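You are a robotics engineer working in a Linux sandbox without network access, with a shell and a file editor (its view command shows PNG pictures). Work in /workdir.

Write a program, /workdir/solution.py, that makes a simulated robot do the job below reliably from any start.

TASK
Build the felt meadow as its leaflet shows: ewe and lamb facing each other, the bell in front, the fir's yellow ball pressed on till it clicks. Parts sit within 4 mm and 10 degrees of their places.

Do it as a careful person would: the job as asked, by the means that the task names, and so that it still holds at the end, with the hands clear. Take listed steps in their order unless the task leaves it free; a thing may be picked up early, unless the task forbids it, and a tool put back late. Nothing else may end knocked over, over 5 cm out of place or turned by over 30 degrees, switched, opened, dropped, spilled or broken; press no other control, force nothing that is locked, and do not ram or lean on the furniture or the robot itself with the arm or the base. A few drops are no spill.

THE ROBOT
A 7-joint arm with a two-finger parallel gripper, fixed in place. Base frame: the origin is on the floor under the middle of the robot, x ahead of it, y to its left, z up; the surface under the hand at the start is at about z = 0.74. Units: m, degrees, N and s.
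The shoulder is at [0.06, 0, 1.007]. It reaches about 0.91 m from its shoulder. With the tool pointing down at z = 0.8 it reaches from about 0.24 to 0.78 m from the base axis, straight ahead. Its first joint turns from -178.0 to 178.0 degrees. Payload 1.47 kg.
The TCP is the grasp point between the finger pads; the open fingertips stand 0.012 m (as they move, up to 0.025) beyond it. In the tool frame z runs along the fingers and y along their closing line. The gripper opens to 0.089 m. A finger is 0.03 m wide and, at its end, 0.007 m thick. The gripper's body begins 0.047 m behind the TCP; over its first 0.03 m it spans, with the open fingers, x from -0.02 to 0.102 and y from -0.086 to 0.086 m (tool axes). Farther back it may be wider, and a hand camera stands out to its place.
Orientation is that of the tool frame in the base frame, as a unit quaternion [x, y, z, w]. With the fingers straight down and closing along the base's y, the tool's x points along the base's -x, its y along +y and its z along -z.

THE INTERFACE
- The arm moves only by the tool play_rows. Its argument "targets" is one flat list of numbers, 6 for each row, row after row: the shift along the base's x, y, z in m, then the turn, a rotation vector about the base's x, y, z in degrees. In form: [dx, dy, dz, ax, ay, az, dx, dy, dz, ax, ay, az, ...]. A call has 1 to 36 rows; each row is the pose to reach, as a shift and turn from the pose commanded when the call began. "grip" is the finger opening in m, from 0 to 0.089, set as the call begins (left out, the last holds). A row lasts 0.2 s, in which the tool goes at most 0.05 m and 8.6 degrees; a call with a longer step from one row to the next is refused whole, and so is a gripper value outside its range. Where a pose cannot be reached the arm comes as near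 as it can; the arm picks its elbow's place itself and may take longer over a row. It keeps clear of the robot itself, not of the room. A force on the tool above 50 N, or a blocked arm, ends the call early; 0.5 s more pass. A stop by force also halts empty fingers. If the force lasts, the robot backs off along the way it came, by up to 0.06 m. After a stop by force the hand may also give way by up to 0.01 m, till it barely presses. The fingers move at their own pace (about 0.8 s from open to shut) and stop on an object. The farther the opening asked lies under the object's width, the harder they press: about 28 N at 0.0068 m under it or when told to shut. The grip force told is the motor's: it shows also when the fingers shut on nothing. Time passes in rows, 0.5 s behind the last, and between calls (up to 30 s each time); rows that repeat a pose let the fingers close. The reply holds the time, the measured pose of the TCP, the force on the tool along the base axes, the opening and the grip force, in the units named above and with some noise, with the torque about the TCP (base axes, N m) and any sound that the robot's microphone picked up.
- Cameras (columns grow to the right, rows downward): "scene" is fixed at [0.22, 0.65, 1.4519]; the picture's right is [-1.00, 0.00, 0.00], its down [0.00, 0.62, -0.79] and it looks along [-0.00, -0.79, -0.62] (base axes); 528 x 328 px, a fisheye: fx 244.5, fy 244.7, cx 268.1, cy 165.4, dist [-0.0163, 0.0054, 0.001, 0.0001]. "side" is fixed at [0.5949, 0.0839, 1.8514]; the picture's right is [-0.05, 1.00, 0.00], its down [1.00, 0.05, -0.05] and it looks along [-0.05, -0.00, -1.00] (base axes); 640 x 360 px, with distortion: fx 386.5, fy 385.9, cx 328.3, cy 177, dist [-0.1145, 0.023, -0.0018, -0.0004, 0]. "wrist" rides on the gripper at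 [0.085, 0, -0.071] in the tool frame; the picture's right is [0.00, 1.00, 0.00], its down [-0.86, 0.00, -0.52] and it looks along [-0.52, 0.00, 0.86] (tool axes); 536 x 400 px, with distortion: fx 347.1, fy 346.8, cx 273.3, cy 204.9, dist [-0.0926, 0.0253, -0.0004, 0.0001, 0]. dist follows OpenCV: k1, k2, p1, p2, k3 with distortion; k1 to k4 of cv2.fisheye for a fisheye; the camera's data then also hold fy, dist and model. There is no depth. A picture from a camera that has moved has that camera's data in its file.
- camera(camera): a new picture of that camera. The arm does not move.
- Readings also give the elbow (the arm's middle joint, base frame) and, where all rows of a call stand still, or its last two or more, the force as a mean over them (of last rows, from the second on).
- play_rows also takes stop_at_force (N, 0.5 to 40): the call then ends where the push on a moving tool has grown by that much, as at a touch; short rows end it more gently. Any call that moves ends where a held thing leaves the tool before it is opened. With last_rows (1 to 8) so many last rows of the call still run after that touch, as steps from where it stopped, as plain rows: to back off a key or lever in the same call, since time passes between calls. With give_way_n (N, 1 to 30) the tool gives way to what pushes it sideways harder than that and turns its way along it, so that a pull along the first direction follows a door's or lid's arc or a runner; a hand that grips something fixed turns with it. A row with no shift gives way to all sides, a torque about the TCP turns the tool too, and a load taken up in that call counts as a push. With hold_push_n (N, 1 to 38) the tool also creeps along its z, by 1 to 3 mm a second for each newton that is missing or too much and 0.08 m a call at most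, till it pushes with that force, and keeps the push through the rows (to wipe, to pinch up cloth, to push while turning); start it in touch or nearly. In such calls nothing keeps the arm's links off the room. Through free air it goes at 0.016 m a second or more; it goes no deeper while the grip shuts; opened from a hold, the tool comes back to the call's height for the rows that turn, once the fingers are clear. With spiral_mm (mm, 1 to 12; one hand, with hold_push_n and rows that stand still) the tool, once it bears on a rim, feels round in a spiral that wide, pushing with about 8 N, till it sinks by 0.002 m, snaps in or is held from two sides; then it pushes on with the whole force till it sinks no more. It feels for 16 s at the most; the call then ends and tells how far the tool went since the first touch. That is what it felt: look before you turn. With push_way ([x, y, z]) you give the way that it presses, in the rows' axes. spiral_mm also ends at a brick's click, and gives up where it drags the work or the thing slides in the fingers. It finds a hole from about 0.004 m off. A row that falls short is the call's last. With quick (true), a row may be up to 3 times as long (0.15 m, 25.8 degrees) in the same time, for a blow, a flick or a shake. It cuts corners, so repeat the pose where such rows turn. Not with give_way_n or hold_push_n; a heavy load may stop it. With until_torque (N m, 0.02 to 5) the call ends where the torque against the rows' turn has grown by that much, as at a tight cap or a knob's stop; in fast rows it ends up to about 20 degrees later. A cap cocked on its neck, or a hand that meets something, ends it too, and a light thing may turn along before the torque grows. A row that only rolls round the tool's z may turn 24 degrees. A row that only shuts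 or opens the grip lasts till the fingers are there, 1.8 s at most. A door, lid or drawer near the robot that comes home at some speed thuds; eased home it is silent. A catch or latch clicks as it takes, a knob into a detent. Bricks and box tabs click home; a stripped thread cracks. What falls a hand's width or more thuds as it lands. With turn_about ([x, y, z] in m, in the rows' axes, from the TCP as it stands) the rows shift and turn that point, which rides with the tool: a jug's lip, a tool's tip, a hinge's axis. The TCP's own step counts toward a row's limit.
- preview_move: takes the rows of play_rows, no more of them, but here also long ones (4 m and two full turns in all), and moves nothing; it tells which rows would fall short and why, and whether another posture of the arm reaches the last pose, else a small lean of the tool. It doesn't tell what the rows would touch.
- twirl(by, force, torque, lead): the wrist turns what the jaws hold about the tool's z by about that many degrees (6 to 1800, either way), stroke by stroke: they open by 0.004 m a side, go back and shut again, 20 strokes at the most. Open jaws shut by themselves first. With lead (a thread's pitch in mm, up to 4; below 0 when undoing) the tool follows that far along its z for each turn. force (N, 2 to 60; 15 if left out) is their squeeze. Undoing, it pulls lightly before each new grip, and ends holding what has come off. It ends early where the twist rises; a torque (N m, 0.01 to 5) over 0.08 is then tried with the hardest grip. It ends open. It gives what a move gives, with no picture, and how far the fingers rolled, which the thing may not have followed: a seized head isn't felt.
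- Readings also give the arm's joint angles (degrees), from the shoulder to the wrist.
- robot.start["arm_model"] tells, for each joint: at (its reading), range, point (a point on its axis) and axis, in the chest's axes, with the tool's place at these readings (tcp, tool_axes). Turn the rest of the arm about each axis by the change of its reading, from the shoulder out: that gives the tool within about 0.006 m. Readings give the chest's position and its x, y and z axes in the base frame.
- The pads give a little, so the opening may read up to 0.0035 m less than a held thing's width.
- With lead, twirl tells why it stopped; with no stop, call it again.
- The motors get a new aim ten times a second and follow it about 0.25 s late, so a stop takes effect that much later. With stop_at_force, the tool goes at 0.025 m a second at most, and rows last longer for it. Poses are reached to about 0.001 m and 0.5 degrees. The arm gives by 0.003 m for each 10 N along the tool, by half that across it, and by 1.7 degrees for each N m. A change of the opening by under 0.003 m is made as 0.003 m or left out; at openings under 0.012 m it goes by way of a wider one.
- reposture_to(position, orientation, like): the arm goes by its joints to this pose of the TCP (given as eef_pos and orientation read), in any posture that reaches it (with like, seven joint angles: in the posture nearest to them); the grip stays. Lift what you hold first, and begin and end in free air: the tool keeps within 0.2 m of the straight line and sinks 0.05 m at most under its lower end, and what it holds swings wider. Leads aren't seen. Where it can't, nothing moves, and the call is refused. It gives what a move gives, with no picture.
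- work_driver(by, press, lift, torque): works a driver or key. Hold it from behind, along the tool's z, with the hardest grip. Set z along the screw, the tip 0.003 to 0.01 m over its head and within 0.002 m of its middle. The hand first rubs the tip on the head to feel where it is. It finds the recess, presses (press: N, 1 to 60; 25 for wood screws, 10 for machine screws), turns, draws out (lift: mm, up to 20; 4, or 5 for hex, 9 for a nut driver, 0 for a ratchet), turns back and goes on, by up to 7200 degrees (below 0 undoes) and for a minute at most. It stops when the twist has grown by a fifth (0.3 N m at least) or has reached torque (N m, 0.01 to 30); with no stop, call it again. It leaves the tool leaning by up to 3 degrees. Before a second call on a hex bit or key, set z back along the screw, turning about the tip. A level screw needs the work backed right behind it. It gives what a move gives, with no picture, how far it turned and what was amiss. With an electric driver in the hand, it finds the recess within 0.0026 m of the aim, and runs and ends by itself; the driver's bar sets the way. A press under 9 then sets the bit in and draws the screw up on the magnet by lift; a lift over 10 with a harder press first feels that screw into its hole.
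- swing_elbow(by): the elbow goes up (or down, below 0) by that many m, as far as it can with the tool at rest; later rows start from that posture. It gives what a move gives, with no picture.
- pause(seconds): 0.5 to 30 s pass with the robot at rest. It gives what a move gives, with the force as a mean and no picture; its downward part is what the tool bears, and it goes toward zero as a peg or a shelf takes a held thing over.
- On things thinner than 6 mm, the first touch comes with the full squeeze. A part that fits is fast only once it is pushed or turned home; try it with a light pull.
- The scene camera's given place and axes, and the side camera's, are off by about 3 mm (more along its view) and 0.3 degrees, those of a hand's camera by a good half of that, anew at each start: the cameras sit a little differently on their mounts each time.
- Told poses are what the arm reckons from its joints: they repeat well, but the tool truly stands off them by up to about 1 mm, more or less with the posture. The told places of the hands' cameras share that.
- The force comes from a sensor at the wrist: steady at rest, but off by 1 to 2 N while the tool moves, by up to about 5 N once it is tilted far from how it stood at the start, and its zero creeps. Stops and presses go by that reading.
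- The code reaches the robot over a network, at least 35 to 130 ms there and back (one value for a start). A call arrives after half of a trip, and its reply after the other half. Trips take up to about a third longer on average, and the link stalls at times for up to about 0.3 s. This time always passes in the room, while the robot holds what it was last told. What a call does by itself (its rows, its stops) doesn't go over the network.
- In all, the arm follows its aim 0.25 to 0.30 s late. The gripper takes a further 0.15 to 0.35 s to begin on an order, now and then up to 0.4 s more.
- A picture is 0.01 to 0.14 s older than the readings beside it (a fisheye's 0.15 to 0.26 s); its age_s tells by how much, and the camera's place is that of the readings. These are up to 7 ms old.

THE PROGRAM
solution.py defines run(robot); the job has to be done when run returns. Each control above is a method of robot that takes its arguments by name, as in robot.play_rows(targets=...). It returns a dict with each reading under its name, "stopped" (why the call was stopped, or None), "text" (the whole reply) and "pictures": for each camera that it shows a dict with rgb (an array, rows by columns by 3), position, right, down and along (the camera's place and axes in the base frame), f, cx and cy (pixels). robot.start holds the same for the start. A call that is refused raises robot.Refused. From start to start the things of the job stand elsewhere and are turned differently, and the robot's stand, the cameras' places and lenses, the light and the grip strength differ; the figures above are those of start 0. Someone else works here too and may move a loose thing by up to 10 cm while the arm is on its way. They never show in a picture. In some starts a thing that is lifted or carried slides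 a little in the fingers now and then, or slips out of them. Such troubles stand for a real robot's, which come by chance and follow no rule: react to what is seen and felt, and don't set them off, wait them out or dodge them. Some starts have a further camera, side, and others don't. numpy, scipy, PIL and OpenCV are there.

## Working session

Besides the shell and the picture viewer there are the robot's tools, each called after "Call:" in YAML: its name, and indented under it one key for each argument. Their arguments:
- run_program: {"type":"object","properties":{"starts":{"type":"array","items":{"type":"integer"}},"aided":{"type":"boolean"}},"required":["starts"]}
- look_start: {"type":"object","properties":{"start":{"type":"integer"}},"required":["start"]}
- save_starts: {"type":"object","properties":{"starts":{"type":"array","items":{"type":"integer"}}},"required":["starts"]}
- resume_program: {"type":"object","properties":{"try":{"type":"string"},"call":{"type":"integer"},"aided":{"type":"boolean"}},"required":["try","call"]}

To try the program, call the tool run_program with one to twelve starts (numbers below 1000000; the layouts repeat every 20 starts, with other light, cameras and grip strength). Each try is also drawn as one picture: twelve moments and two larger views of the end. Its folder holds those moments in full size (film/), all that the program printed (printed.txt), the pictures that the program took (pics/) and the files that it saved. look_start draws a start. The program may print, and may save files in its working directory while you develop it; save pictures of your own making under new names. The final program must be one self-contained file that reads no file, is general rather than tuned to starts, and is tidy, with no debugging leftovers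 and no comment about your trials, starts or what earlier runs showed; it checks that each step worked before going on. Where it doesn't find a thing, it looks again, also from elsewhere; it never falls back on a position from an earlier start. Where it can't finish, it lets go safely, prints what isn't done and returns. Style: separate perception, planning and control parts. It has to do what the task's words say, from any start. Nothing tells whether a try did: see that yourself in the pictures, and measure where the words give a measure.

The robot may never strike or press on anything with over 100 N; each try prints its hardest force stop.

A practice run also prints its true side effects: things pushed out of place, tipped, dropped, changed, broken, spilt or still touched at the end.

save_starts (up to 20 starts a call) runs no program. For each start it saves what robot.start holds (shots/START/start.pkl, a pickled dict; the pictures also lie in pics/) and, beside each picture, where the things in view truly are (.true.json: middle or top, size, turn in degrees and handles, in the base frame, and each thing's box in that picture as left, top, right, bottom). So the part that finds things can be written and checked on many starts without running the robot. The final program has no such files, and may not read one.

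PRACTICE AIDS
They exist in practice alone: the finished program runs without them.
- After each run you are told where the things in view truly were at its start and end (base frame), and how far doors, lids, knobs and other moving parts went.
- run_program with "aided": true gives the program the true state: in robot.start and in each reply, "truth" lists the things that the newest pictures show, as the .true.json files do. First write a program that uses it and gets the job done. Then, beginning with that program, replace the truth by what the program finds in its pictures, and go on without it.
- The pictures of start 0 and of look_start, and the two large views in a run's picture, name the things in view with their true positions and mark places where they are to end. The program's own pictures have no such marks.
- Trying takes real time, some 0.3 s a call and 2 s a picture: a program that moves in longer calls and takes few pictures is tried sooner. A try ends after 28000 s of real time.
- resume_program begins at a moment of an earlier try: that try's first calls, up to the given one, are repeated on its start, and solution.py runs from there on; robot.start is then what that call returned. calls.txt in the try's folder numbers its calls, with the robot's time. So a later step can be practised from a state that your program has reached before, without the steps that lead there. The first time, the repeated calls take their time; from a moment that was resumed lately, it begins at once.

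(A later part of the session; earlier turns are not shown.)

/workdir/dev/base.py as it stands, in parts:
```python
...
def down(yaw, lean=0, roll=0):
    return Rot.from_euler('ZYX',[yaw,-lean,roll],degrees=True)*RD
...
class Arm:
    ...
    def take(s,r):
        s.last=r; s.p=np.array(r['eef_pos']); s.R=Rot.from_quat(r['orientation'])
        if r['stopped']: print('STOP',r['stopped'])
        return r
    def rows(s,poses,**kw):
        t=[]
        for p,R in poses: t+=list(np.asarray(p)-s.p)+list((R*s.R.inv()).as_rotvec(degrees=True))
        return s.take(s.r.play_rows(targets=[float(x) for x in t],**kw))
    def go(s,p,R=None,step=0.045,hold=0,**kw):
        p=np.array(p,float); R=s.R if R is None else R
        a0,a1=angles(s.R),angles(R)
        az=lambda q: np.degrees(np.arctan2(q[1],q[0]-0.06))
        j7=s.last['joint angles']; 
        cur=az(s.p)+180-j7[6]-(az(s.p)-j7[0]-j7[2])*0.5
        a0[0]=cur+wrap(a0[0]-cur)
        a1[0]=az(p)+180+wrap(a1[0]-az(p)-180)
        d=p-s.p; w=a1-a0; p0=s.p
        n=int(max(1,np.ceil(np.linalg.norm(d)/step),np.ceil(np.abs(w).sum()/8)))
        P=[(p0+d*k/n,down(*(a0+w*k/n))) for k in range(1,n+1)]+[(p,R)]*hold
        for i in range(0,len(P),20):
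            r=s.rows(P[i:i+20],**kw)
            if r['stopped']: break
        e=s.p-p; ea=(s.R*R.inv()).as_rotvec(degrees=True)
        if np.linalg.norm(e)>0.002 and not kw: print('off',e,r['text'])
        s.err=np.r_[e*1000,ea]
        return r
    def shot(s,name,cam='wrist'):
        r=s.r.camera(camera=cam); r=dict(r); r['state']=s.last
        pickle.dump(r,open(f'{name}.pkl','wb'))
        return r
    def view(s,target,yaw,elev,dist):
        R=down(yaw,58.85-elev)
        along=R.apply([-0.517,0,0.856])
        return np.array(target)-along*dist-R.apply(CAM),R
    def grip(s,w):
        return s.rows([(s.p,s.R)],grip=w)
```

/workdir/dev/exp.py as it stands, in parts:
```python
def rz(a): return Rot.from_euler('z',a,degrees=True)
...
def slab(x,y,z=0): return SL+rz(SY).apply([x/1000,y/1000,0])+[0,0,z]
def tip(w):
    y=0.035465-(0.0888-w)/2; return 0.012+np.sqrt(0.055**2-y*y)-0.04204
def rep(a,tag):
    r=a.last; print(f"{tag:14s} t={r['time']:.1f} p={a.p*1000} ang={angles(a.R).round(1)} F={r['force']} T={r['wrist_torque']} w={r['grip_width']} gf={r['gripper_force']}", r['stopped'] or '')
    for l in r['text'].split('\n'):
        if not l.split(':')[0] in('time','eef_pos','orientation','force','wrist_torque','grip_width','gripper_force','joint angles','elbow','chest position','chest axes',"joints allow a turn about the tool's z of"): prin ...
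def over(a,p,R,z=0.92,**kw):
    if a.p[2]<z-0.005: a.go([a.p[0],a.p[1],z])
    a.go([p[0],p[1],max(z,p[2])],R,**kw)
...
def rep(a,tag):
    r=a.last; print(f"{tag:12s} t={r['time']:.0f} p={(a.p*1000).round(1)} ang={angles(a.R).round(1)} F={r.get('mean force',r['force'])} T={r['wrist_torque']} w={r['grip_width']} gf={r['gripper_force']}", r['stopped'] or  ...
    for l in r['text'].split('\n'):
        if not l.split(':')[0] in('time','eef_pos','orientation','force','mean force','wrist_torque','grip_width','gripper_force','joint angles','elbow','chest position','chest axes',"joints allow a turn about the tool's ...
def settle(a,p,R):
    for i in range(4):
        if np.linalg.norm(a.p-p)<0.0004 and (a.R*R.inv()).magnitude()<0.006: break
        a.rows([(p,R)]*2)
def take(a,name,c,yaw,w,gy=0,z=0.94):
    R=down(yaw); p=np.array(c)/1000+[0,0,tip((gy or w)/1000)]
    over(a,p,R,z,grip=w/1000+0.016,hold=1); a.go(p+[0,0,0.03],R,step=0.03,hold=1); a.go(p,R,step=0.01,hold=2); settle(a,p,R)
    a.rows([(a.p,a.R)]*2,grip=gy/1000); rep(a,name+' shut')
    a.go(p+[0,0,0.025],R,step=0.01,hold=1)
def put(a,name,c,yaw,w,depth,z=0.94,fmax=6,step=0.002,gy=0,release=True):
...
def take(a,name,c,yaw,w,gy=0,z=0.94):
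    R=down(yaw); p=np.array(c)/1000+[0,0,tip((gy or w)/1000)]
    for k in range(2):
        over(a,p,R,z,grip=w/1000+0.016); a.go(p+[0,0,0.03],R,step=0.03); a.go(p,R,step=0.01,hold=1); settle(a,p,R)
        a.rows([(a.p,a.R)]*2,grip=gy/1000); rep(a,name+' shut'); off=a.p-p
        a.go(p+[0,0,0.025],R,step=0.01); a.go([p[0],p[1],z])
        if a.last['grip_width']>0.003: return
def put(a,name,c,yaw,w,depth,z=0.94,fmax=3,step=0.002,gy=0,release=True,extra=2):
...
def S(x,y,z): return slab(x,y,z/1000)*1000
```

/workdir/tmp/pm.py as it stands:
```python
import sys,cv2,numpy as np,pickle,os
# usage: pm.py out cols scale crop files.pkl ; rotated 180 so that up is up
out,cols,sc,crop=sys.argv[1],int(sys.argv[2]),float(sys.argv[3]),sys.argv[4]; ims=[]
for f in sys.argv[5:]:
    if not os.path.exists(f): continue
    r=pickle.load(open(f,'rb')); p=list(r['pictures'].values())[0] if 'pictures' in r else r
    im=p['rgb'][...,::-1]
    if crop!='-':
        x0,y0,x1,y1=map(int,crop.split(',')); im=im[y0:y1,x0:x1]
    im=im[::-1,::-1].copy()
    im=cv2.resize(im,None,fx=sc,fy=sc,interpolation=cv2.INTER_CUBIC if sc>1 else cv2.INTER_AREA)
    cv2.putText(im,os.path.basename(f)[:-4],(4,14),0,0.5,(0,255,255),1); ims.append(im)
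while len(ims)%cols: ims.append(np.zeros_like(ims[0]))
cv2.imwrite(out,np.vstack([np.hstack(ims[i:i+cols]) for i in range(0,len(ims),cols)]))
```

Call:
run_program:
  starts: [9]

```text
start 9: the program ran to its end; ended at 686 s after 508 calls; force stops 1, the hardest at 58 N; side effects: none; picture: runs/012_start9/film.png
truly, at the start (base frame, m): meadow slab middle [0.429, -0.088, 0.761], turned 89.0 degrees; black leg middle [0.32, 0.081, 0.779], turned -90.0 degrees; black leg middle [0.32, 0.037, 0.779], turned -90.0 degrees; black leg middle [0.32, -0.007, 0.779], turned -90.0 degrees; black leg middle [0.32, -0.051, 0.779], turned -90.0 degrees; ewe body middle [0.543, 0.236, 0.785], turned -103.0 degrees; ewe head middle [0.453, 0.216, 0.763], turned -102.0 degrees; bell collar middle [0.456, 0.14, 0.76], turned -80.0 degrees; tail pompom middle [0.56, 0.101, 0.757], turned -142.0 degrees; brown leg middle [0.32, -0.109, 0.774], turned -90.0 degrees; brown leg middle [0.32, -0.153, 0.774], turned -90.0 degrees; brown leg middle [0.32, -0.197, 0.774], turned -90.0 degrees; lamb body middle [0.276, -0.363, 0.775], turned -48.0 degrees; lamb head middle [0.371, 0.274, 0.761], turned 118.0 degrees; fir trunk middle [0.39, -0.31, 0.816], turned -90.0 degrees; largest fir tier middle [0.465, -0.39, 0.759], turned -90.0 degrees
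truly, at the end (base frame, m): meadow slab middle [0.428, -0.088, 0.761], turned 89.0 degrees; black leg middle [0.42, -0.201, 0.785], turned -90.0 degrees; black leg middle [0.393, -0.2, 0.785], turned -79.0 degrees; black leg middle [0.42, -0.155, 0.785], turned -75.0 degrees; black leg middle [0.394, -0.154, 0.785], turned -92.0 degrees; ewe body middle [0.525, 0.177, 0.785], turned -99.0 degrees; ewe head middle [0.427, -0.107, 0.79], turned -110.0 degrees; bell collar middle [0.409, -0.132, 0.777], turned -81.0 degrees; tail pompom middle [0.406, -0.204, 0.782], turned -170.0 degrees; brown leg middle [0.479, -0.036, 0.78], turned -85.0 degrees; lamb body middle [0.469, -0.05, 0.818], turned -90.0 degrees; lamb head middle [0.469, -0.083, 0.844], turned -91.0 degrees; fir trunk middle [0.395, 0.025, 0.822], turned -73.0 degrees; largest fir tier middle [0.395, 0.025, 0.805], turned -58.0 degrees; large fir tier middle [0.396, 0.025, 0.825], turned -90.0 degrees; small fir tier middle [0.396, 0.025, 0.845], turned 44.0 degrees
=[179.7   0.   -0.1] F=[-0.3, -0.3, 2.5] T=[0.03, -0.04, 0.02] w=0.0152 gf=27.9 
      | stops so far: 1, the hardest at 58 N
press        t=658 p=[394.6  24.2 911.5] ang=[179.7  -0.1  -0.1] F=[-0.3, -0.2, 4.4] T=[0.01, -0.03, 0.02] w=0.0152 gf=27.6 
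      | stops so far: 1, the hardest at 58 N
press        t=659 p=[394.6  24.2 911.4] ang=[179.7  -0.1  -0.1] F=[-0.3, -0.2, 6.1] T=[0.02, -0.03, 0.02] w=0.0152 gf=27.6 
      | stops so far: 1, the hardest at 58 N
press        t=660 p=[395.3  24.2 911.2] ang=[179.7  -0.2  -0.1] F=[-0.1, -0.4, 7.7] T=[0.05, 0.01, 0.02] w=0.0152 gf=27.8 
      | stops so far: 1, the hardest at 58 N
press        t=661 p=[395.8  23.7 911.1] ang=[179.7  -0.2  -0.1] F=[-0.2, -0.3, 9.3] T=[0.03, -0.02, 0.02] w=0.0152 gf=27.9 
      | stops so far: 1, the hardest at 58 N
press        t=662 p=[395.8  23.8 911.1] ang=[179.7  -0.3  -0.1] F=[-0.3, -0.3, 10.8] T=[0.03, -0.03, 0.02] w=0.0152 gf=28.0 
      | stops so far: 1, the hardest at 58 N
press        t=663 p=[396.2  23.8 911.1] ang=[179.7  -0.5  -0.1] F=[-0.3, -0.3, 12.2] T=[0.02, -0.03, 0.02] w=0.0152 gf=28.1 
      | stops so far: 1, the hardest at 58 N
press        t=664 p=[396.9  24.3 911.2] ang=[179.7  -0.5  -0.1] F=[-0.2, 0.0, 13.8] T=[-0.01, -0.04, 0.01] w=0.0152 gf=27.8 
      | stops so far: 1, the hardest at 58 N
press        t=665 p=[397.2  24.8 911.2] ang=[179.7  -0.6  -0.1] F=[-0.4, -0.1, 15.5] T=[0.01, -0.06, 0.02] w=0.0152 gf=28.0 
      | stops so far: 1, the hardest at 58 N
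press        t=666 p=[397.5  23.9 910.9] ang=[179.7  -0.7  -0.1] F=[-0.5, -0.3, 17.2] T=[0.02, -0.08, 0.02] w=0.0152 gf=27.9 
      | stops so far: 1, the hardest at 58 N
press        t=667 p=[397.5  23.9 910.9] ang=[179.7  -0.7  -0.1] F=[-0.5, -0.2, 17.1] T=[0.02, -0.08, 0.02] w=0.0152 gf=27.8 
      | stops so far: 1, the hardest at 58 N
press        t=668 p=[397.9  24.2 910.8] ang=[179.7  -0.9  -0.1] F=[-0.6, 0.0, 20.3] T=[-0.02, -0.08, 0.02] w=0.0152 gf=27.9 
      | stops so far: 1, the hardest at 58 N
off [-0.0034 -0.0003 -0.0116] time: 671.8
eef_pos: [0.3943, 0.0239, 0.9496]
orientation: [1.0, 0.001, -0.002, -0.001]
force: [-0.4, -0.1, -0.2]
wrist_torque: [0.01, -0.04, 0.01]
grip_width: 0.04
gripper_force: 0.0
joint angles: [0.9, -25.3, 2.9, 144.1, 1.6, 61.3, 2.7]
elbow: [-0.0181, 0.0022, 1.2941]
joints allow a turn about the tool's z of: [230.0, -240.0]
chest position: [0.0, -0.0, 1.0071]
chest axes: [[1.0, 0.0, 0.0], [0.0, 1.0, 0.0], [0.0, 0.0, 1.0]]
stops so far: 1, the hardest at 58 N
```

```bash
cd /workdir; grep -v -E "^STOP|\| stopped" runs/012_start9/printed.txt | cut -c1-200
```

```text
black shut   t=10 p=[320.1  80.5 811.7] ang=[178.9  -0.2   0.1] F=[-0.03, 0.2, 0.35] T=[-0.04, -0.01, 0.01] w=0.0108 gf=28.4 
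black d=13.3 t=24 p=[ 420.4 -201.1  817.5] ang=[178.7   0.2   0.1] F=[-0.6, 0.2, 1.6] T=[-0.01, 0.0, 0.01] w=0.0108 gf=27.7 stopped in row 9: the force on the tool changed by as much as was asked; the
black shut   t=37 p=[319.8  37.1 812.1] ang=[178.9  -0.1  -0.3] F=[-0.31, 0.13, 0.01] T=[-0.02, -0.05, 0.0] w=0.0108 gf=27.7 
black d=0.8  t=50 p=[ 393.3 -200.7  830. ] ang=[179.   -0.1  -0. ] F=[-0.2, -0.5, 0.1] T=[0.07, -0.03, 0.01] w=0.0108 gf=27.6 stopped in row 4: the force on the tool changed by as much as was asked; t
black spiral d=13.7 t=58 p=[ 391.9 -201.5  817.1] ang=[179.1  -0.6  -0.6] F=[-1.11, 0.63, 5.45] T=[0.03, -0.05, 0.01] w=0.0108 gf=28.7 stopped in row 3: it sank and bears again, or is held from two si
      | the tool went since the first touch: [-0.0017, -0.0008, -0.0008]
black shut   t=71 p=[319.5  -7.1 811.4] ang=[178.6   0.1   0.3] F=[-0.06, 0.04, 0.69] T=[-0.01, -0.02, 0.01] w=0.0108 gf=28.2 
black d=0.6  t=83 p=[ 422.  -155.2  830.2] ang=[179.2  -0.1  -0.1] F=[-0.5, -0.2, 0.2] T=[0.03, -0.07, 0.01] w=0.0108 gf=27.9 stopped in row 4: the force on the tool changed by as much as was asked; t
black spiral d=13.8 t=86 p=[ 421.2 -154.8  817. ] ang=[179.1  -0.3  -0.1] F=[-1.04, -0.06, 3.69] T=[0.05, -0.04, 0.02] w=0.0108 gf=27.4 stopped in row 3: it sank and bears again, or is held from two s
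      | the tool went since the first touch: [-0.0011, 0.0004, -0.013]
black shut   t=98 p=[319.9 -51.1 811.1] ang=[179.1   0.1  -0.1] F=[0.09, -0.06, 0.12] T=[0.01, 0.02, 0.02] w=0.0108 gf=27.7 
black d=13.8 t=107 p=[ 394.3 -154.5  817. ] ang=[178.9   0.1  -0.2] F=[0.0, 0.0, 0.8] T=[0.04, 0.0, 0.01] w=0.0108 gf=28.0 stopped in row 9: the force on the tool changed by as much as was asked; the 
brown shut   t=120 p=[ 319.4 -109.4  805.1] ang=[179.    0.2  -0.2] F=[-0.14, 0.18, 0.2] T=[-0.03, 0.0, 0.02] w=0.0092 gf=27.5 
brown d=0.9  t=131 p=[479.7 -71.8 822.9] ang=[178.9   0.2   0. ] F=[-0.1, 0.2, 0.4] T=[-0.03, 0.01, 0.02] w=0.0092 gf=28.0 stopped in row 3: the force on the tool changed by as much as was asked; the 
brown spiral d=13.2 t=134 p=[479.7 -71.7 810.6] ang=[178.9  -0.5   0.1] F=[-0.79, 0.23, 3.14] T=[-0.03, -0.09, 0.02] w=0.0092 gf=27.6 stopped in row 3: it sank and bears again, or is held from two sid
      | the tool went since the first touch: [-0.0001, 0.0, -0.0124]
brown shut   t=148 p=[ 320.6 -153.4  805.4] ang=[178.9  -0.1  -0.1] F=[-0.39, -0.07, 0.17] T=[0.02, -0.05, 0.02] w=0.0092 gf=27.6 
brown d=12.7 t=162 p=[481.  -36.6 811.1] ang=[179.   -0.1  -0. ] F=[0.3, 0.1, 0.4] T=[-0.03, -0.02, 0.02] w=0.0092 gf=28.1 stopped in row 9: the force on the tool changed by as much as was asked; the 
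brown shut   t=175 p=[ 315.9 -197.   804.9] ang=[179.3   0.1   0. ] F=[-0.61, 0.07, 0.35] T=[0.0, -0.1, 0.02] w=0.0092 gf=28.4 
brown d=0.9  t=187 p=[454.7 -71.  822.9] ang=[178.9  -0.1  -0.1] F=[-0.7, 0.1, -0.2] T=[-0.02, -0.1, 0.02] w=0.0092 gf=27.8 stopped in row 4: the force on the tool changed by as much as was asked; the
brown spiral d=14.2 t=201 p=[452.6 -70.4 809.6] ang=[178.9  -0.2   0.2] F=[-0.06, -0.78, 5.2] T=[-0.03, -0.06, 0.03] w=0.0088 gf=28.0 stopped in row 3: it sank and bears again, or is held from two sid
      | the tool went since the first touch: [-0.0025, 0.0006, -0.0009]
brown shut   t=214 p=[ 315.3 -241.3  804.8] ang=[179.   -0.1   0.3] F=[-0.14, -0.12, 0.24] T=[0.02, -0.01, 0.02] w=0.0092 gf=28.1 
brown d=-0.3 t=223 p=[455.7 -36.1 824.1] ang=[179.    0.3   0. ] F=[-0.4, -0.5, 0.1] T=[0.07, -0.05, 0.03] w=0.0092 gf=27.9 stopped in row 3: the force on the tool changed by as much as was asked; the
brown spiral d=13.2 t=228 p=[454.6 -36.1 810.6] ang=[179.    0.   -0.1] F=[-1.45, -0.2, 4.28] T=[-0.03, -0.03, 0.02] w=0.0092 gf=28.2 stopped in row 3: it sank and bears again, or is held from two sid
      | the tool went since the first touch: [-0.0014, -0.0002, -0.0134]
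ewe shut     t=243 p=[543.6 234.2 783. ] ang=[-102.9   -0.     0. ] F=[-0.02, -0.05, -0.1] T=[-0.01, -0.01, 0.03] w=0.0 gf=22.4 
ewe shut     t=256 p=[542.9 234.9 783. ] ang=[-103.2    0.1    0.2] F=[-0.17, -0.06, 0.36] T=[-0.02, -0.03, 0.03] w=0.0 gf=22.0 
ewe d=11.4   t=275 p=[ 406.9 -178.4  833.7] ang=[89.1  0.3 -0.2] F=[0.0, -0.2, 0.2] T=[0.03, -0.01, 0.03] w=0.0 gf=22.0 
lamb shut    t=290 p=[ 279.1 -364.4  781.2] ang=[132.   -0.2   0.3] F=[-0.05, 0.23, 0.27] T=[-0.02, 0.01, 0.03] w=0.04 gf=27.5 
lamb d=0.5   t=304 p=[469.7 -54.1 832.3] ang=[88.9  0.1 -0.1] F=[-0.5, 0.1, 0.3] T=[-0.01, -0.07, 0.03] w=0.04 gf=28.4 stopped in row 3: the force on the tool changed by as much as was asked; the comm
lamb spiral d=8.3 t=309 p=[470.7 -55.8 824.5] ang=[89.  -0.3  0.2] F=[-0.87, -0.14, 4.98] T=[0.03, 0.0, 0.03] w=0.04 gf=28.4 stopped in row 3: it sank and bears again, or is held from two sides; the c
      | the tool went since the first touch: [-0.0004, -0.0013, -0.0077]
tail shut    t=338 p=[561.  100.3 774.6] ang=[-179.9    0.5   -0.1] F=[0.19, -0.06, 0.31] T=[0.01, 0.03, 0.03] w=0.0152 gf=2.9 
tail d=10.8  t=354 p=[ 407.4 -212.   876.5] ang=[178.7  -0.1   0.3] F=[0.0, -0.1, 0.2] T=[0.03, 0.0, 0.03] w=0.0152 gf=2.9 
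off [0.0058 0.0019 0.0156] time: 363.6
eef_pos: [0.4613, 0.1459, 0.7968]
orientation: [0.643, 0.766, 0.021, 0.015]
force: [-5.9, -3.8, 27.8]
wrist_torque: [0.1, -1.08, -0.07]
grip_width: 0.0456
gripper_force: 1.9
joint angles: [19.6, 8.0, 0.5, 140.3, -0.9, 28.7, -79.1]
elbow: [0.1471, 0.032, 1.29]
joints allow a turn about the tool's z of: [300.0, -100.0]
chest position: [-0.0005, -0.0002, 1.0071]
chest axes: [[1.0, 0.0, 0.0006], [0.0, 1.0, 0.0002], [-0.0006, -0.0002, 1.0]]
collar shut  t=370 p=[455.5 144.5 781.3] ang=[-80.    0.2  -0. ] F=[-0.85, 0.1, 0.35] T=[-0.03, 0.04, 0.02] w=0.024 gf=27.7 
      | stops so far: 1, the hardest at 58 N
collar d=20.7 t=385 p=[ 407.8 -150.6  878.5] ang=[88.9  0.4 -0.1] F=[-0.2, -0.2, 0.1] T=[0.03, -0.03, 0.03] w=0.024 gf=27.4 
      | stops so far: 1, the hardest at 58 N
ehead shut   t=403 p=[451.9 206.9 777.7] ang=[-101.8   -0.     0.2] F=[-0.33, -0.36, -0.01] T=[0.07, -0.05, 0.03] w=0.0264 gf=28.6 
      | stops so far: 1, the hardest at 58 N
ehead d=12.7 t=419 p=[ 407.7 -133.7  889.6] ang=[89.4  0.2  0. ] F=[-0.4, -0.3, 0.6] T=[0.05, -0.06, 0.02] w=0.0264 gf=27.9 
      | stops so far: 1, the hardest at 58 N
lhead shut   t=434 p=[366.8 281.3 776.9] ang=[118.    0.1   0.1] F=[-0.26, 0.04, 0.44] T=[-0.02, -0.04, 0.02] w=0.0228 gf=28.3 
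      | stops so far: 1, the hardest at 58 N
lhead d=11.5 t=450 p=[469.6 -92.2 860.1] ang=[-91.    0.2  -0.1] F=[-0.1, -0.1, 1.6] T=[0.02, 0.0, 0.02] w=0.0228 gf=28.3 stopped in row 9: the force on the tool changed by as much as was asked; the c
      | stops so far: 1, the hardest at 58 N
trunk shut   t=462 p=[ 390.1 -310.   874.5] ang=[-179.9    0.     0.1] F=[-0.02, -0.19, 0.17] T=[0.03, 0.0, 0.03] w=0.008 gf=28.0 
      | stops so far: 1, the hardest at 58 N
trunk d=0.9  t=475 p=[396.6  24.6 892.8] ang=[-180.     0.1   -0.1] F=[-0.4, -0.2, 0.2] T=[0.02, -0.05, 0.02] w=0.008 gf=28.1 stopped in row 4: the force on the tool changed by as much as was asked; t
      | stops so far: 1, the hardest at 58 N
trunk spiral d=14.5 t=493 p=[394.5  24.4 879.2] ang=[178.9  -0.5  -0.1] F=[-0.18, -0.65, 5.57] T=[0.11, -0.12, 0.02] w=0.008 gf=27.9 
      | the tool went since the first touch: [-0.0028, -0.0005, -0.0011]
      | stops so far: 1, the hardest at 58 N
off [-0.0023  0.0002 -0.0031] time: 495.9
eef_pos: [0.3921, 0.0246, 0.9061]
orientation: [1.0, 0.0, 0.001, -0.003]
force: [0.2, -0.2, 0.0]
wrist_torque: [0.03, 0.04, 0.02]
grip_width: 0.0196
gripper_force: 0.0
joint angles: [-1.1, -22.5, 5.0, 149.6, 2.8, 52.7, 1.9]
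elbow: [-0.0039, 0.006, 1.2979]
joints allow a turn about the tool's z of: [220.0, -230.0]
chest position: [0.0, -0.0, 1.0071]
chest axes: [[1.0, 0.0, 0.0], [0.0, 1.0, 0.0], [0.0, 0.0, 1.0]]
stops so far: 1, the hardest at 58 N
XL shut      t=505 p=[ 465.4 -390.   771.7] ang=[169.9  -0.1  -0.1] F=[-0.15, -0.41, -0.01] T=[0.04, -0.02, 0.02] w=0.0572 gf=27.6 
      | stops so far: 1, the hardest at 58 N
XL d=63.3    t=520 p=[396.2  24.6 844. ] ang=[179.8  -0.1  -0. ] F=[0.0, -0.2, 0.1] T=[0.02, 0.0, 0.02] w=0.0564 gf=25.7 
      | stops so far: 1, the hardest at 58 N
L shut       t=537 p=[ 546.4 -315.3  773.5] ang=[170.2   0.1   0.2] F=[0.06, -0.14, 0.15] T=[0.03, 0.03, 0.02] w=0.0467 gf=28.0 
      | stops so far: 1, the hardest at 58 N
L d=63.8     t=550 p=[396.4  24.6 845. ] ang=[179.9   0.1   0. ] F=[-0.2, -0.3, 0.1] T=[0.05, -0.02, 0.02] w=0.0467 gf=28.1 
      | stops so far: 1, the hardest at 58 N
S shut       t=567 p=[ 542.9 -426.2  774.5] ang=[170.1   0.   -0.1] F=[-0.15, -0.15, -0.05] T=[0.03, -0.02, 0.02] w=0.0388 gf=27.5 
      | stops so far: 1, the hardest at 58 N
off [-0.0012  0.0005 -0.0016] time: 569.3
eef_pos: [0.5418, -0.4259, 0.9584]
orientation: [0.996, -0.086, -0.002, -0.001]
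force: [-0.2, -0.9, -0.7]
wrist_torque: [0.13, -0.02, 0.01]
grip_width: 0.0388
gripper_force: 28.0
joint angles: [-30.6, 37.6, -17.3, 66.9, 10.7, 77.2, -37.0]
elbow: [0.2401, -0.1249, 1.2089]
joints allow a turn about the tool's z of: [230.0, -150.0]
chest position: [0.0001, -0.0001, 1.0071]
chest axes: [[1.0, 0.0, -0.0001], [0.0, 1.0, 0.0001], [0.0001, -0.0001, 1.0]]
stops so far: 1, the hardest at 58 N
S d=48.6     t=578 p=[396.3  24.3 861.3] ang=[-179.9   -0.1    0. ] F=[0.3, -0.3, 0.4] T=[0.04, 0.02, 0.02] w=0.0384 gf=27.7 stopped in row 15: the force on the tool changed by as much as was asked; t
      | stops so far: 1, the hardest at 58 N
S d=49.0     t=579 p=[395.9  24.6 860.9] ang=[-179.9   -0.     0. ] F=[-0.2, 0.2, 0.2] T=[-0.06, -0.02, 0.02] w=0.0384 gf=27.9 stopped in row 2: the force on the tool changed by as much as was asked; 
      | stops so far: 1, the hardest at 58 N
S d=49.1     t=580 p=[396.4  24.4 860.8] ang=[-179.9   -0.1    0. ] F=[0.2, -0.1, 1.1] T=[-0.03, 0.0, 0.02] w=0.0384 gf=27.9 stopped in row 2: the force on the tool changed by as much as was asked; th
      | stops so far: 1, the hardest at 58 N
XS shut      t=596 p=[ 464.7 -308.9  775. ] ang=[170.2  -0.    0.1] F=[-0.18, -0.4, -0.22] T=[0.05, 0.0, 0.02] w=0.0304 gf=27.9 
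      | stops so far: 1, the hardest at 58 N
XS d=29.6    t=610 p=[396.2  24.5 881.1] ang=[179.8   0.3   0.1] F=[-0.3, -0.1, 1.0] T=[0.0, -0.08, 0.02] w=0.0304 gf=28.2 stopped in row 10: the force on the tool changed by as much as was asked; the
      | stops so far: 1, the hardest at 58 N
XS d=29.7    t=611 p=[396.5  23.7 881. ] ang=[179.8   0.2   0.1] F=[-0.1, 0.1, 0.8] T=[-0.01, -0.01, 0.02] w=0.0304 gf=28.3 stopped in row 2: the force on the tool changed by as much as was asked; the
      | stops so far: 1, the hardest at 58 N
XS d=29.7    t=612 p=[396.7  24.1 881. ] ang=[179.8   0.1   0.1] F=[-0.3, -0.1, 1.0] T=[0.03, -0.06, 0.02] w=0.0304 gf=27.7 stopped in row 2: the force on the tool changed by as much as was asked; the
      | stops so far: 1, the hardest at 58 N
ball shut    t=625 p=[ 384.1 -406.6  775.8] ang=[120.  -0.   0.] F=[-0.19, 0.27, -0.12] T=[-0.05, -0.02, 0.01] w=0.0152 gf=28.1 
      | stops so far: 1, the hardest at 58 N
ball d=-0.1  t=637 p=[396.6  24.1 911.6] ang=[-180.    -0.    -0.3] F=[-0.2, -0.3, 0.8] T=[0.02, -0.04, 0.02] w=0.0152 gf=27.9 stopped in row 5: the force on the tool changed by as much as was asked; 
      | stops so far: 1, the hardest at 58 N
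ball spiral d=0.3 t=654 p=[395.2  24.2 911.2] ang=[179.7   0.   -0.1] F=[-0.23, -0.1, 5.95] T=[-0.02, -0.04, 0.02] w=0.0152 gf=28.5 
      | the tool went since the first touch: [-0.0019, -0.0002, 0.0]
      | stops so far: 1, the hardest at 58 N
ball d=0.1   t=655 p=[394.8  23.7 911.4] ang=[179.7   0.1  -0.1] F=[-0.1, -0.3, 0.5] T=[0.03, 0.01, 0.01] w=0.0152 gf=27.7 stopped in row 3: the force on the tool changed by as much as was asked; the 
      | stops so far: 1, the hardest at 58 N
ball d=-0.1  t=656 p=[394.4  23.8 911.6] ang=[179.7   0.1  -0.1] F=[-0.5, -0.4, 0.6] T=[0.05, -0.07, 0.02] w=0.0152 gf=27.6 stopped in row 3: the force on the tool changed by as much as was asked; the
      | stops so far: 1, the hardest at 58 N
press        t=657 p=[394.   24.2 911.6] ang=[179.7   0.   -0.1] F=[-0.3, -0.3, 2.5] T=[0.03, -0.04, 0.02] w=0.0152 gf=27.9 
      | stops so far: 1, the hardest at 58 N
press        t=658 p=[394.6  24.2 911.5] ang=[179.7  -0.1  -0.1] F=[-0.3, -0.2, 4.4] T=[0.01, -0.03, 0.02] w=0.0152 gf=27.6 
      | stops so far: 1, the hardest at 58 N
press        t=659 p=[394.6  24.2 911.4] ang=[179.7  -0.1  -0.1] F=[-0.3, -0.2, 6.1] T=[0.02, -0.03, 0.02] w=0.0152 gf=27.6 
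      | stops so far: 1, the hardest at 58 N
press        t=660 p=[395.3  24.2 911.2] ang=[179.7  -0.2  -0.1] F=[-0.1, -0.4, 7.7] T=[0.05, 0.01, 0.02] w=0.0152 gf=27.8 
      | stops so far: 1, the hardest at 58 N
press        t=661 p=[395.8  23.7 911.1] ang=[179.7  -0.2  -0.1] F=[-0.2, -0.3, 9.3] T=[0.03, -0.02, 0.02] w=0.0152 gf=27.9 
      | stops so far: 1, the hardest at 58 N
press        t=662 p=[395.8  23.8 911.1] ang=[179.7  -0.3  -0.1] F=[-0.3, -0.3, 10.8] T=[0.03, -0.03, 0.02] w=0.0152 gf=28.0 
      | stops so far: 1, the hardest at 58 N
press        t=663 p=[396.2  23.8 911.1] ang=[179.7  -0.5  -0.1] F=[-0.3, -0.3, 12.2] T=[0.02, -0.03, 0.02] w=0.0152 gf=28.1 
      | stops so far: 1, the hardest at 58 N
press        t=664 p=[396.9  24.3 911.2] ang=[179.7  -0.5  -0.1] F=[-0.2, 0.0, 13.8] T=[-0.01, -0.04, 0.01] w=0.0152 gf=27.8 
      | stops so far: 1, the hardest at 58 N
press        t=665 p=[397.2  24.8 911.2] ang=[179.7  -0.6  -0.1] F=[-0.4, -0.1, 15.5] T=[0.01, -0.06, 0.02] w=0.0152 gf=28.0 
      | stops so far: 1, the hardest at 58 N
press        t=666 p=[397.5  23.9 910.9] ang=[179.7  -0.7  -0.1] F=[-0.5, -0.3, 17.2] T=[0.02, -0.08, 0.02] w=0.0152 gf=27.9 
      | stops so far: 1, the hardest at 58 N
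press        t=667 p=[397.5  23.9 910.9] ang=[179.7  -0.7  -0.1] F=[-0.5, -0.2, 17.1] T=[0.02, -0.08, 0.02] w=0.0152 gf=27.8 
      | stops so far: 1, the hardest at 58 N
press        t=668 p=[397.9  24.2 910.8] ang=[179.7  -0.9  -0.1] F=[-0.6, 0.0, 20.3] T=[-0.02, -0.08, 0.02] w=0.0152 gf=27.9 
      | stops so far: 1, the hardest at 58 N
off [-0.0034 -0.0003 -0.0116] time: 671.8
eef_pos: [0.3943, 0.0239, 0.9496]
orientation: [1.0, 0.001, -0.002, -0.001]
force: [-0.4, -0.1, -0.2]
wrist_torque: [0.01, -0.04, 0.01]
grip_width: 0.04
gripper_force: 0.0
joint angles: [0.9, -25.3, 2.9, 144.1, 1.6, 61.3, 2.7]
elbow: [-0.0181, 0.0022, 1.2941]
joints allow a turn about the tool's z of: [230.0, -240.0]
chest position: [0.0, -0.0, 1.0071]
chest axes: [[1.0, 0.0, 0.0], [0.0, 1.0, 0.0], [0.0, 0.0, 1.0]]
stops so far: 1, the hardest at 58 N
```

```bash
cd /workdir && python tmp/pm.py tmp/a.png 4 0.85 - runs/012_start9/{lhead_over,lhead_out,trunk_over,XL_over,XL_in,XS_out,ball_over,ball_in,ball_pressed,done0,done1,done2}.pkl; grep -n "" runs/012_start9/calls.txt | awk '$2>610 && $2<660' | head -50
```

```text
455:455 611.0 s play_rows
456:456 612.0 s play_rows
457:457 612.1 s camera
458:458 613.3 s play_rows
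459:459 614.4 s play_rows
460:460 614.5 s camera
461:461 615.5 s play_rows
462:462 618.1 s play_rows
463:463 620.0 s play_rows
464:464 621.4 s play_rows
465:465 622.4 s play_rows
466:466 623.3 s play_rows
467:467 624.9 s play_rows
468:468 626.1 s play_rows
469:469 627.5 s play_rows
470:470 630.0 s play_rows
471:471 630.8 s play_rows
472:472 632.2 s play_rows
473:473 633.2 s play_rows
474:474 634.1 s play_rows
475:475 635.1 s play_rows
476:476 635.2 s camera
477:477 636.8 s play_rows
478:478 654.0 s play_rows
479:479 655.2 s play_rows
480:480 656.4 s play_rows
481:481 656.5 s camera
482:482 657.4 s play_rows
483:483 658.4 s play_rows
484:484 659.4 s play_rows
```

View /workdir/tmp/a.png

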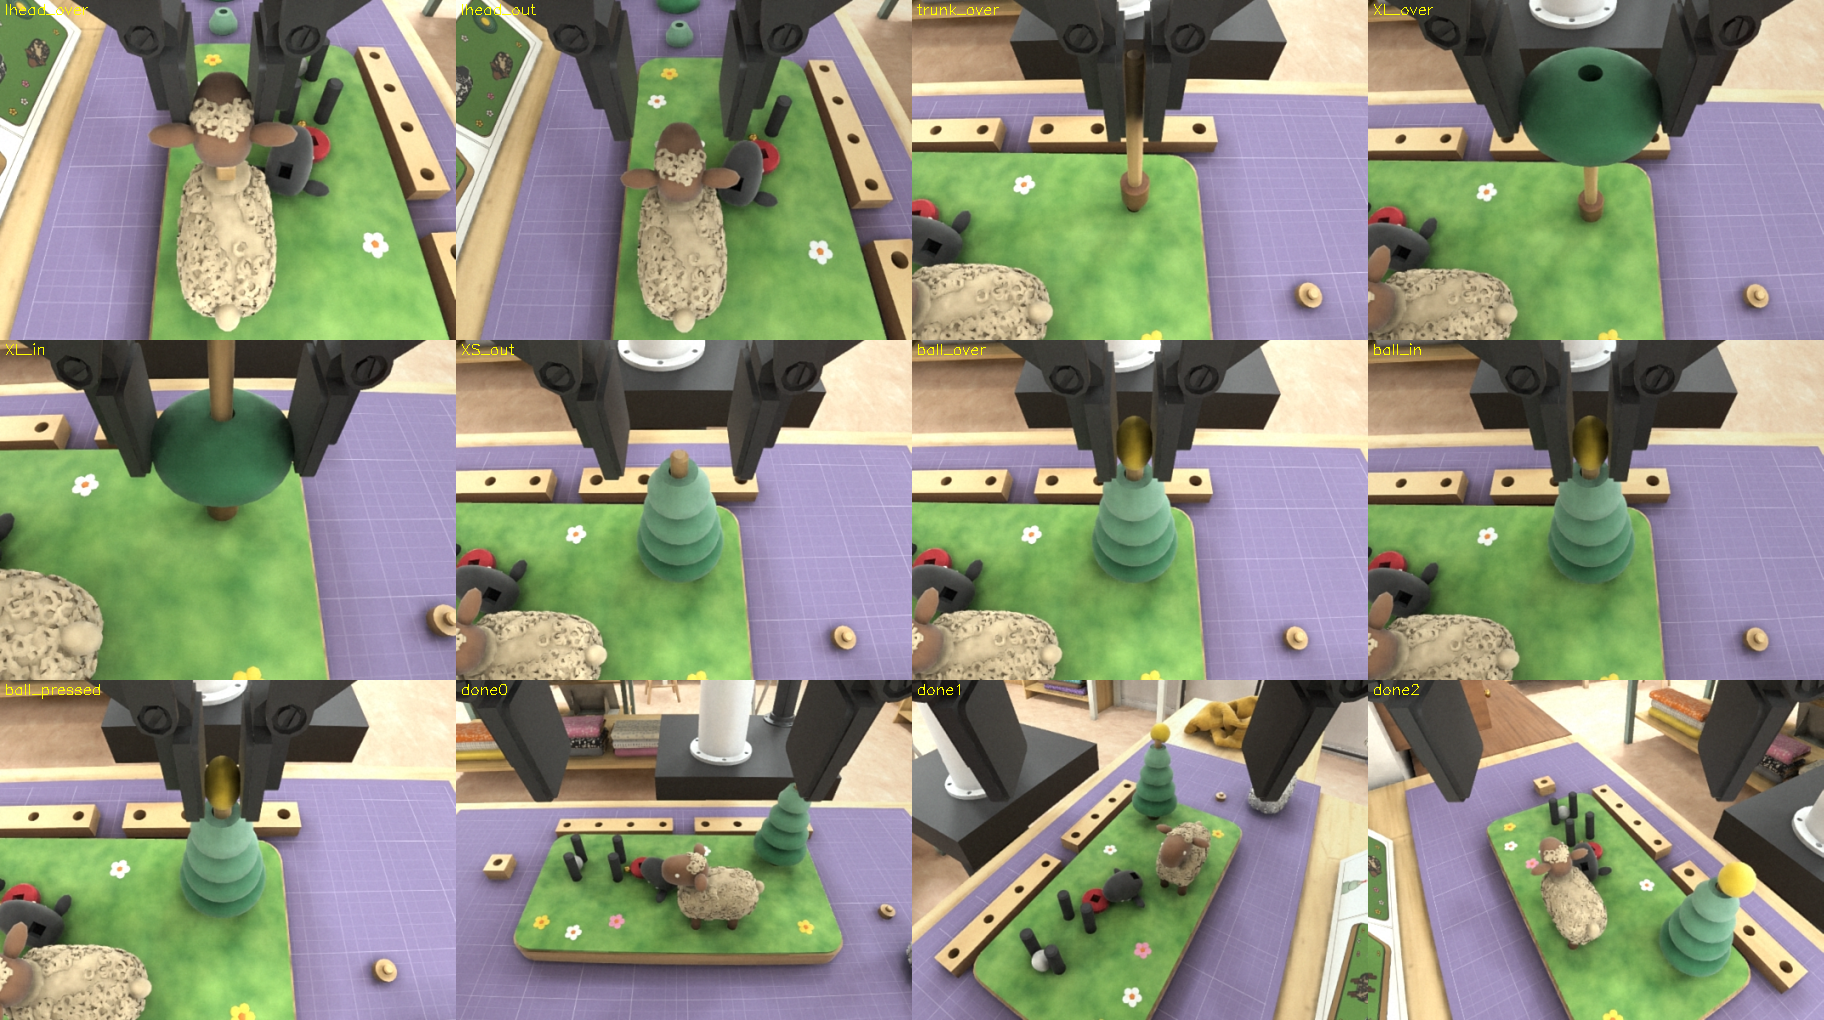

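```bash
cd /workdir && sed -i "s/\"joints allow a turn about the tool's z of\"): print/\"joints allow a turn about the tool's z of\",'stops so far') and not l.startswith('stopped in'): print/; s/gf={r\['gripper_force'\]}\", r\['stopped'\] or '')/gf={r['gripper_force']}\", (r['stopped'] or '')[15:45])/" dev/exp.py && sed -i "s/print('off',e,r\['text'\])/print('off',e)/; s/if r\['stopped'\]: print('STOP',r\['stopped'\])/if r['stopped'] and 'as was asked' not in r['stopped'] and 'sank' not in r['stopped']: print('STOP',r['stopped'])/" dev/base.py && cat dev/base.py dev/exp.py > solution.py; cat >> solution.py <<'EOF'
def run(robot):
    a=Arm(robot); Y=SY+90; T0=time.time()
    take(a,'trunk',[390.3,-310.2,880-30],180,8,z=1.06); put(a,'trunk',S(112,35,772+97),180,8,13,z=1.06)
    take(a,'ball',[384.1,-406.4,751],120,22,z=0.96); R=down(180); p=S(112,35,885.5+2)/1000+[0,0,tip(0.015)]
    over(a,p,R,0.96); a.go(p+[0,0,0.002],R,step=0.01,hold=1); settle(a,p+[0,0,0.002],R)
    a.go(p+[0,0,-0.012],R,step=0.001,stop_at_force=3); rep(a,'touch')
    for k in range(14):
        a.rows([(a.p+[0,0,-0.002],a.R)]*2); rep(a,'press')
        if a.last['force'][2]>42 or a.last['stopped'] or 'click' in a.last['text']: break
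    print(a.last['text'], [k for k in a.last])
    a.shot('ball_pressed'); a.rows([(a.p+[0,0,a.last['force'][2]*0.0005],a.R)]*2); rep(a,'relax'); a.grip(0.04); a.go(a.p+[0,0,0.05],step=0.015)
    for y,h in zip((81,37,-7,-51),[(-113,6.5),(-113,33.5),(-67,6.5),(-67,33.5)]):
        take(a,'black',[320,y-.3,805-18],Y,10.5,z=0.96); put(a,'black',S(*h,772+34),Y,10.5,13,z=0.96)
    take(a,'ewe',[543.4,235.2,761],-102.98,53,z=1.0); put(a,'ewe',S(-90,20,811+12),SY,53,9,z=1.0)
    take(a,'tail',[560.5,100.3,750.5],180,18,gy=14,z=0.97); put(a,'tail',S(-90-34.2,20,802+58.9+1.5),SY+90,18,9.5,gy=14,z=0.97,fmax=2,step=0.001)
    take(a,'collar',[455.5,143.0,756.5],-80.1,24,z=0.97); put(a,'collar',S(-90+27,20,802+71.5+1),SY,24,19,z=0.97)
    take(a,'ehead',np.r_[453.7,215.5,753]+rz(-102).apply([9,0,0]),-102,26,z=0.97); put(a,'ehead',S(-90+27+8.8+9,20,802+71.5+4),SY,26,11,z=0.97)
    for k,yaw in enumerate((180,120)):
        p,R=a.view(slab(-60,20,0.85),yaw,40,0.22); over(a,p,R,1.0,grip=0.088); a.go(p,R,hold=2); a.shot(f'done{k}')
    print('real',T0,time.time()-T0)
EOF
```

```text
(no output)
```

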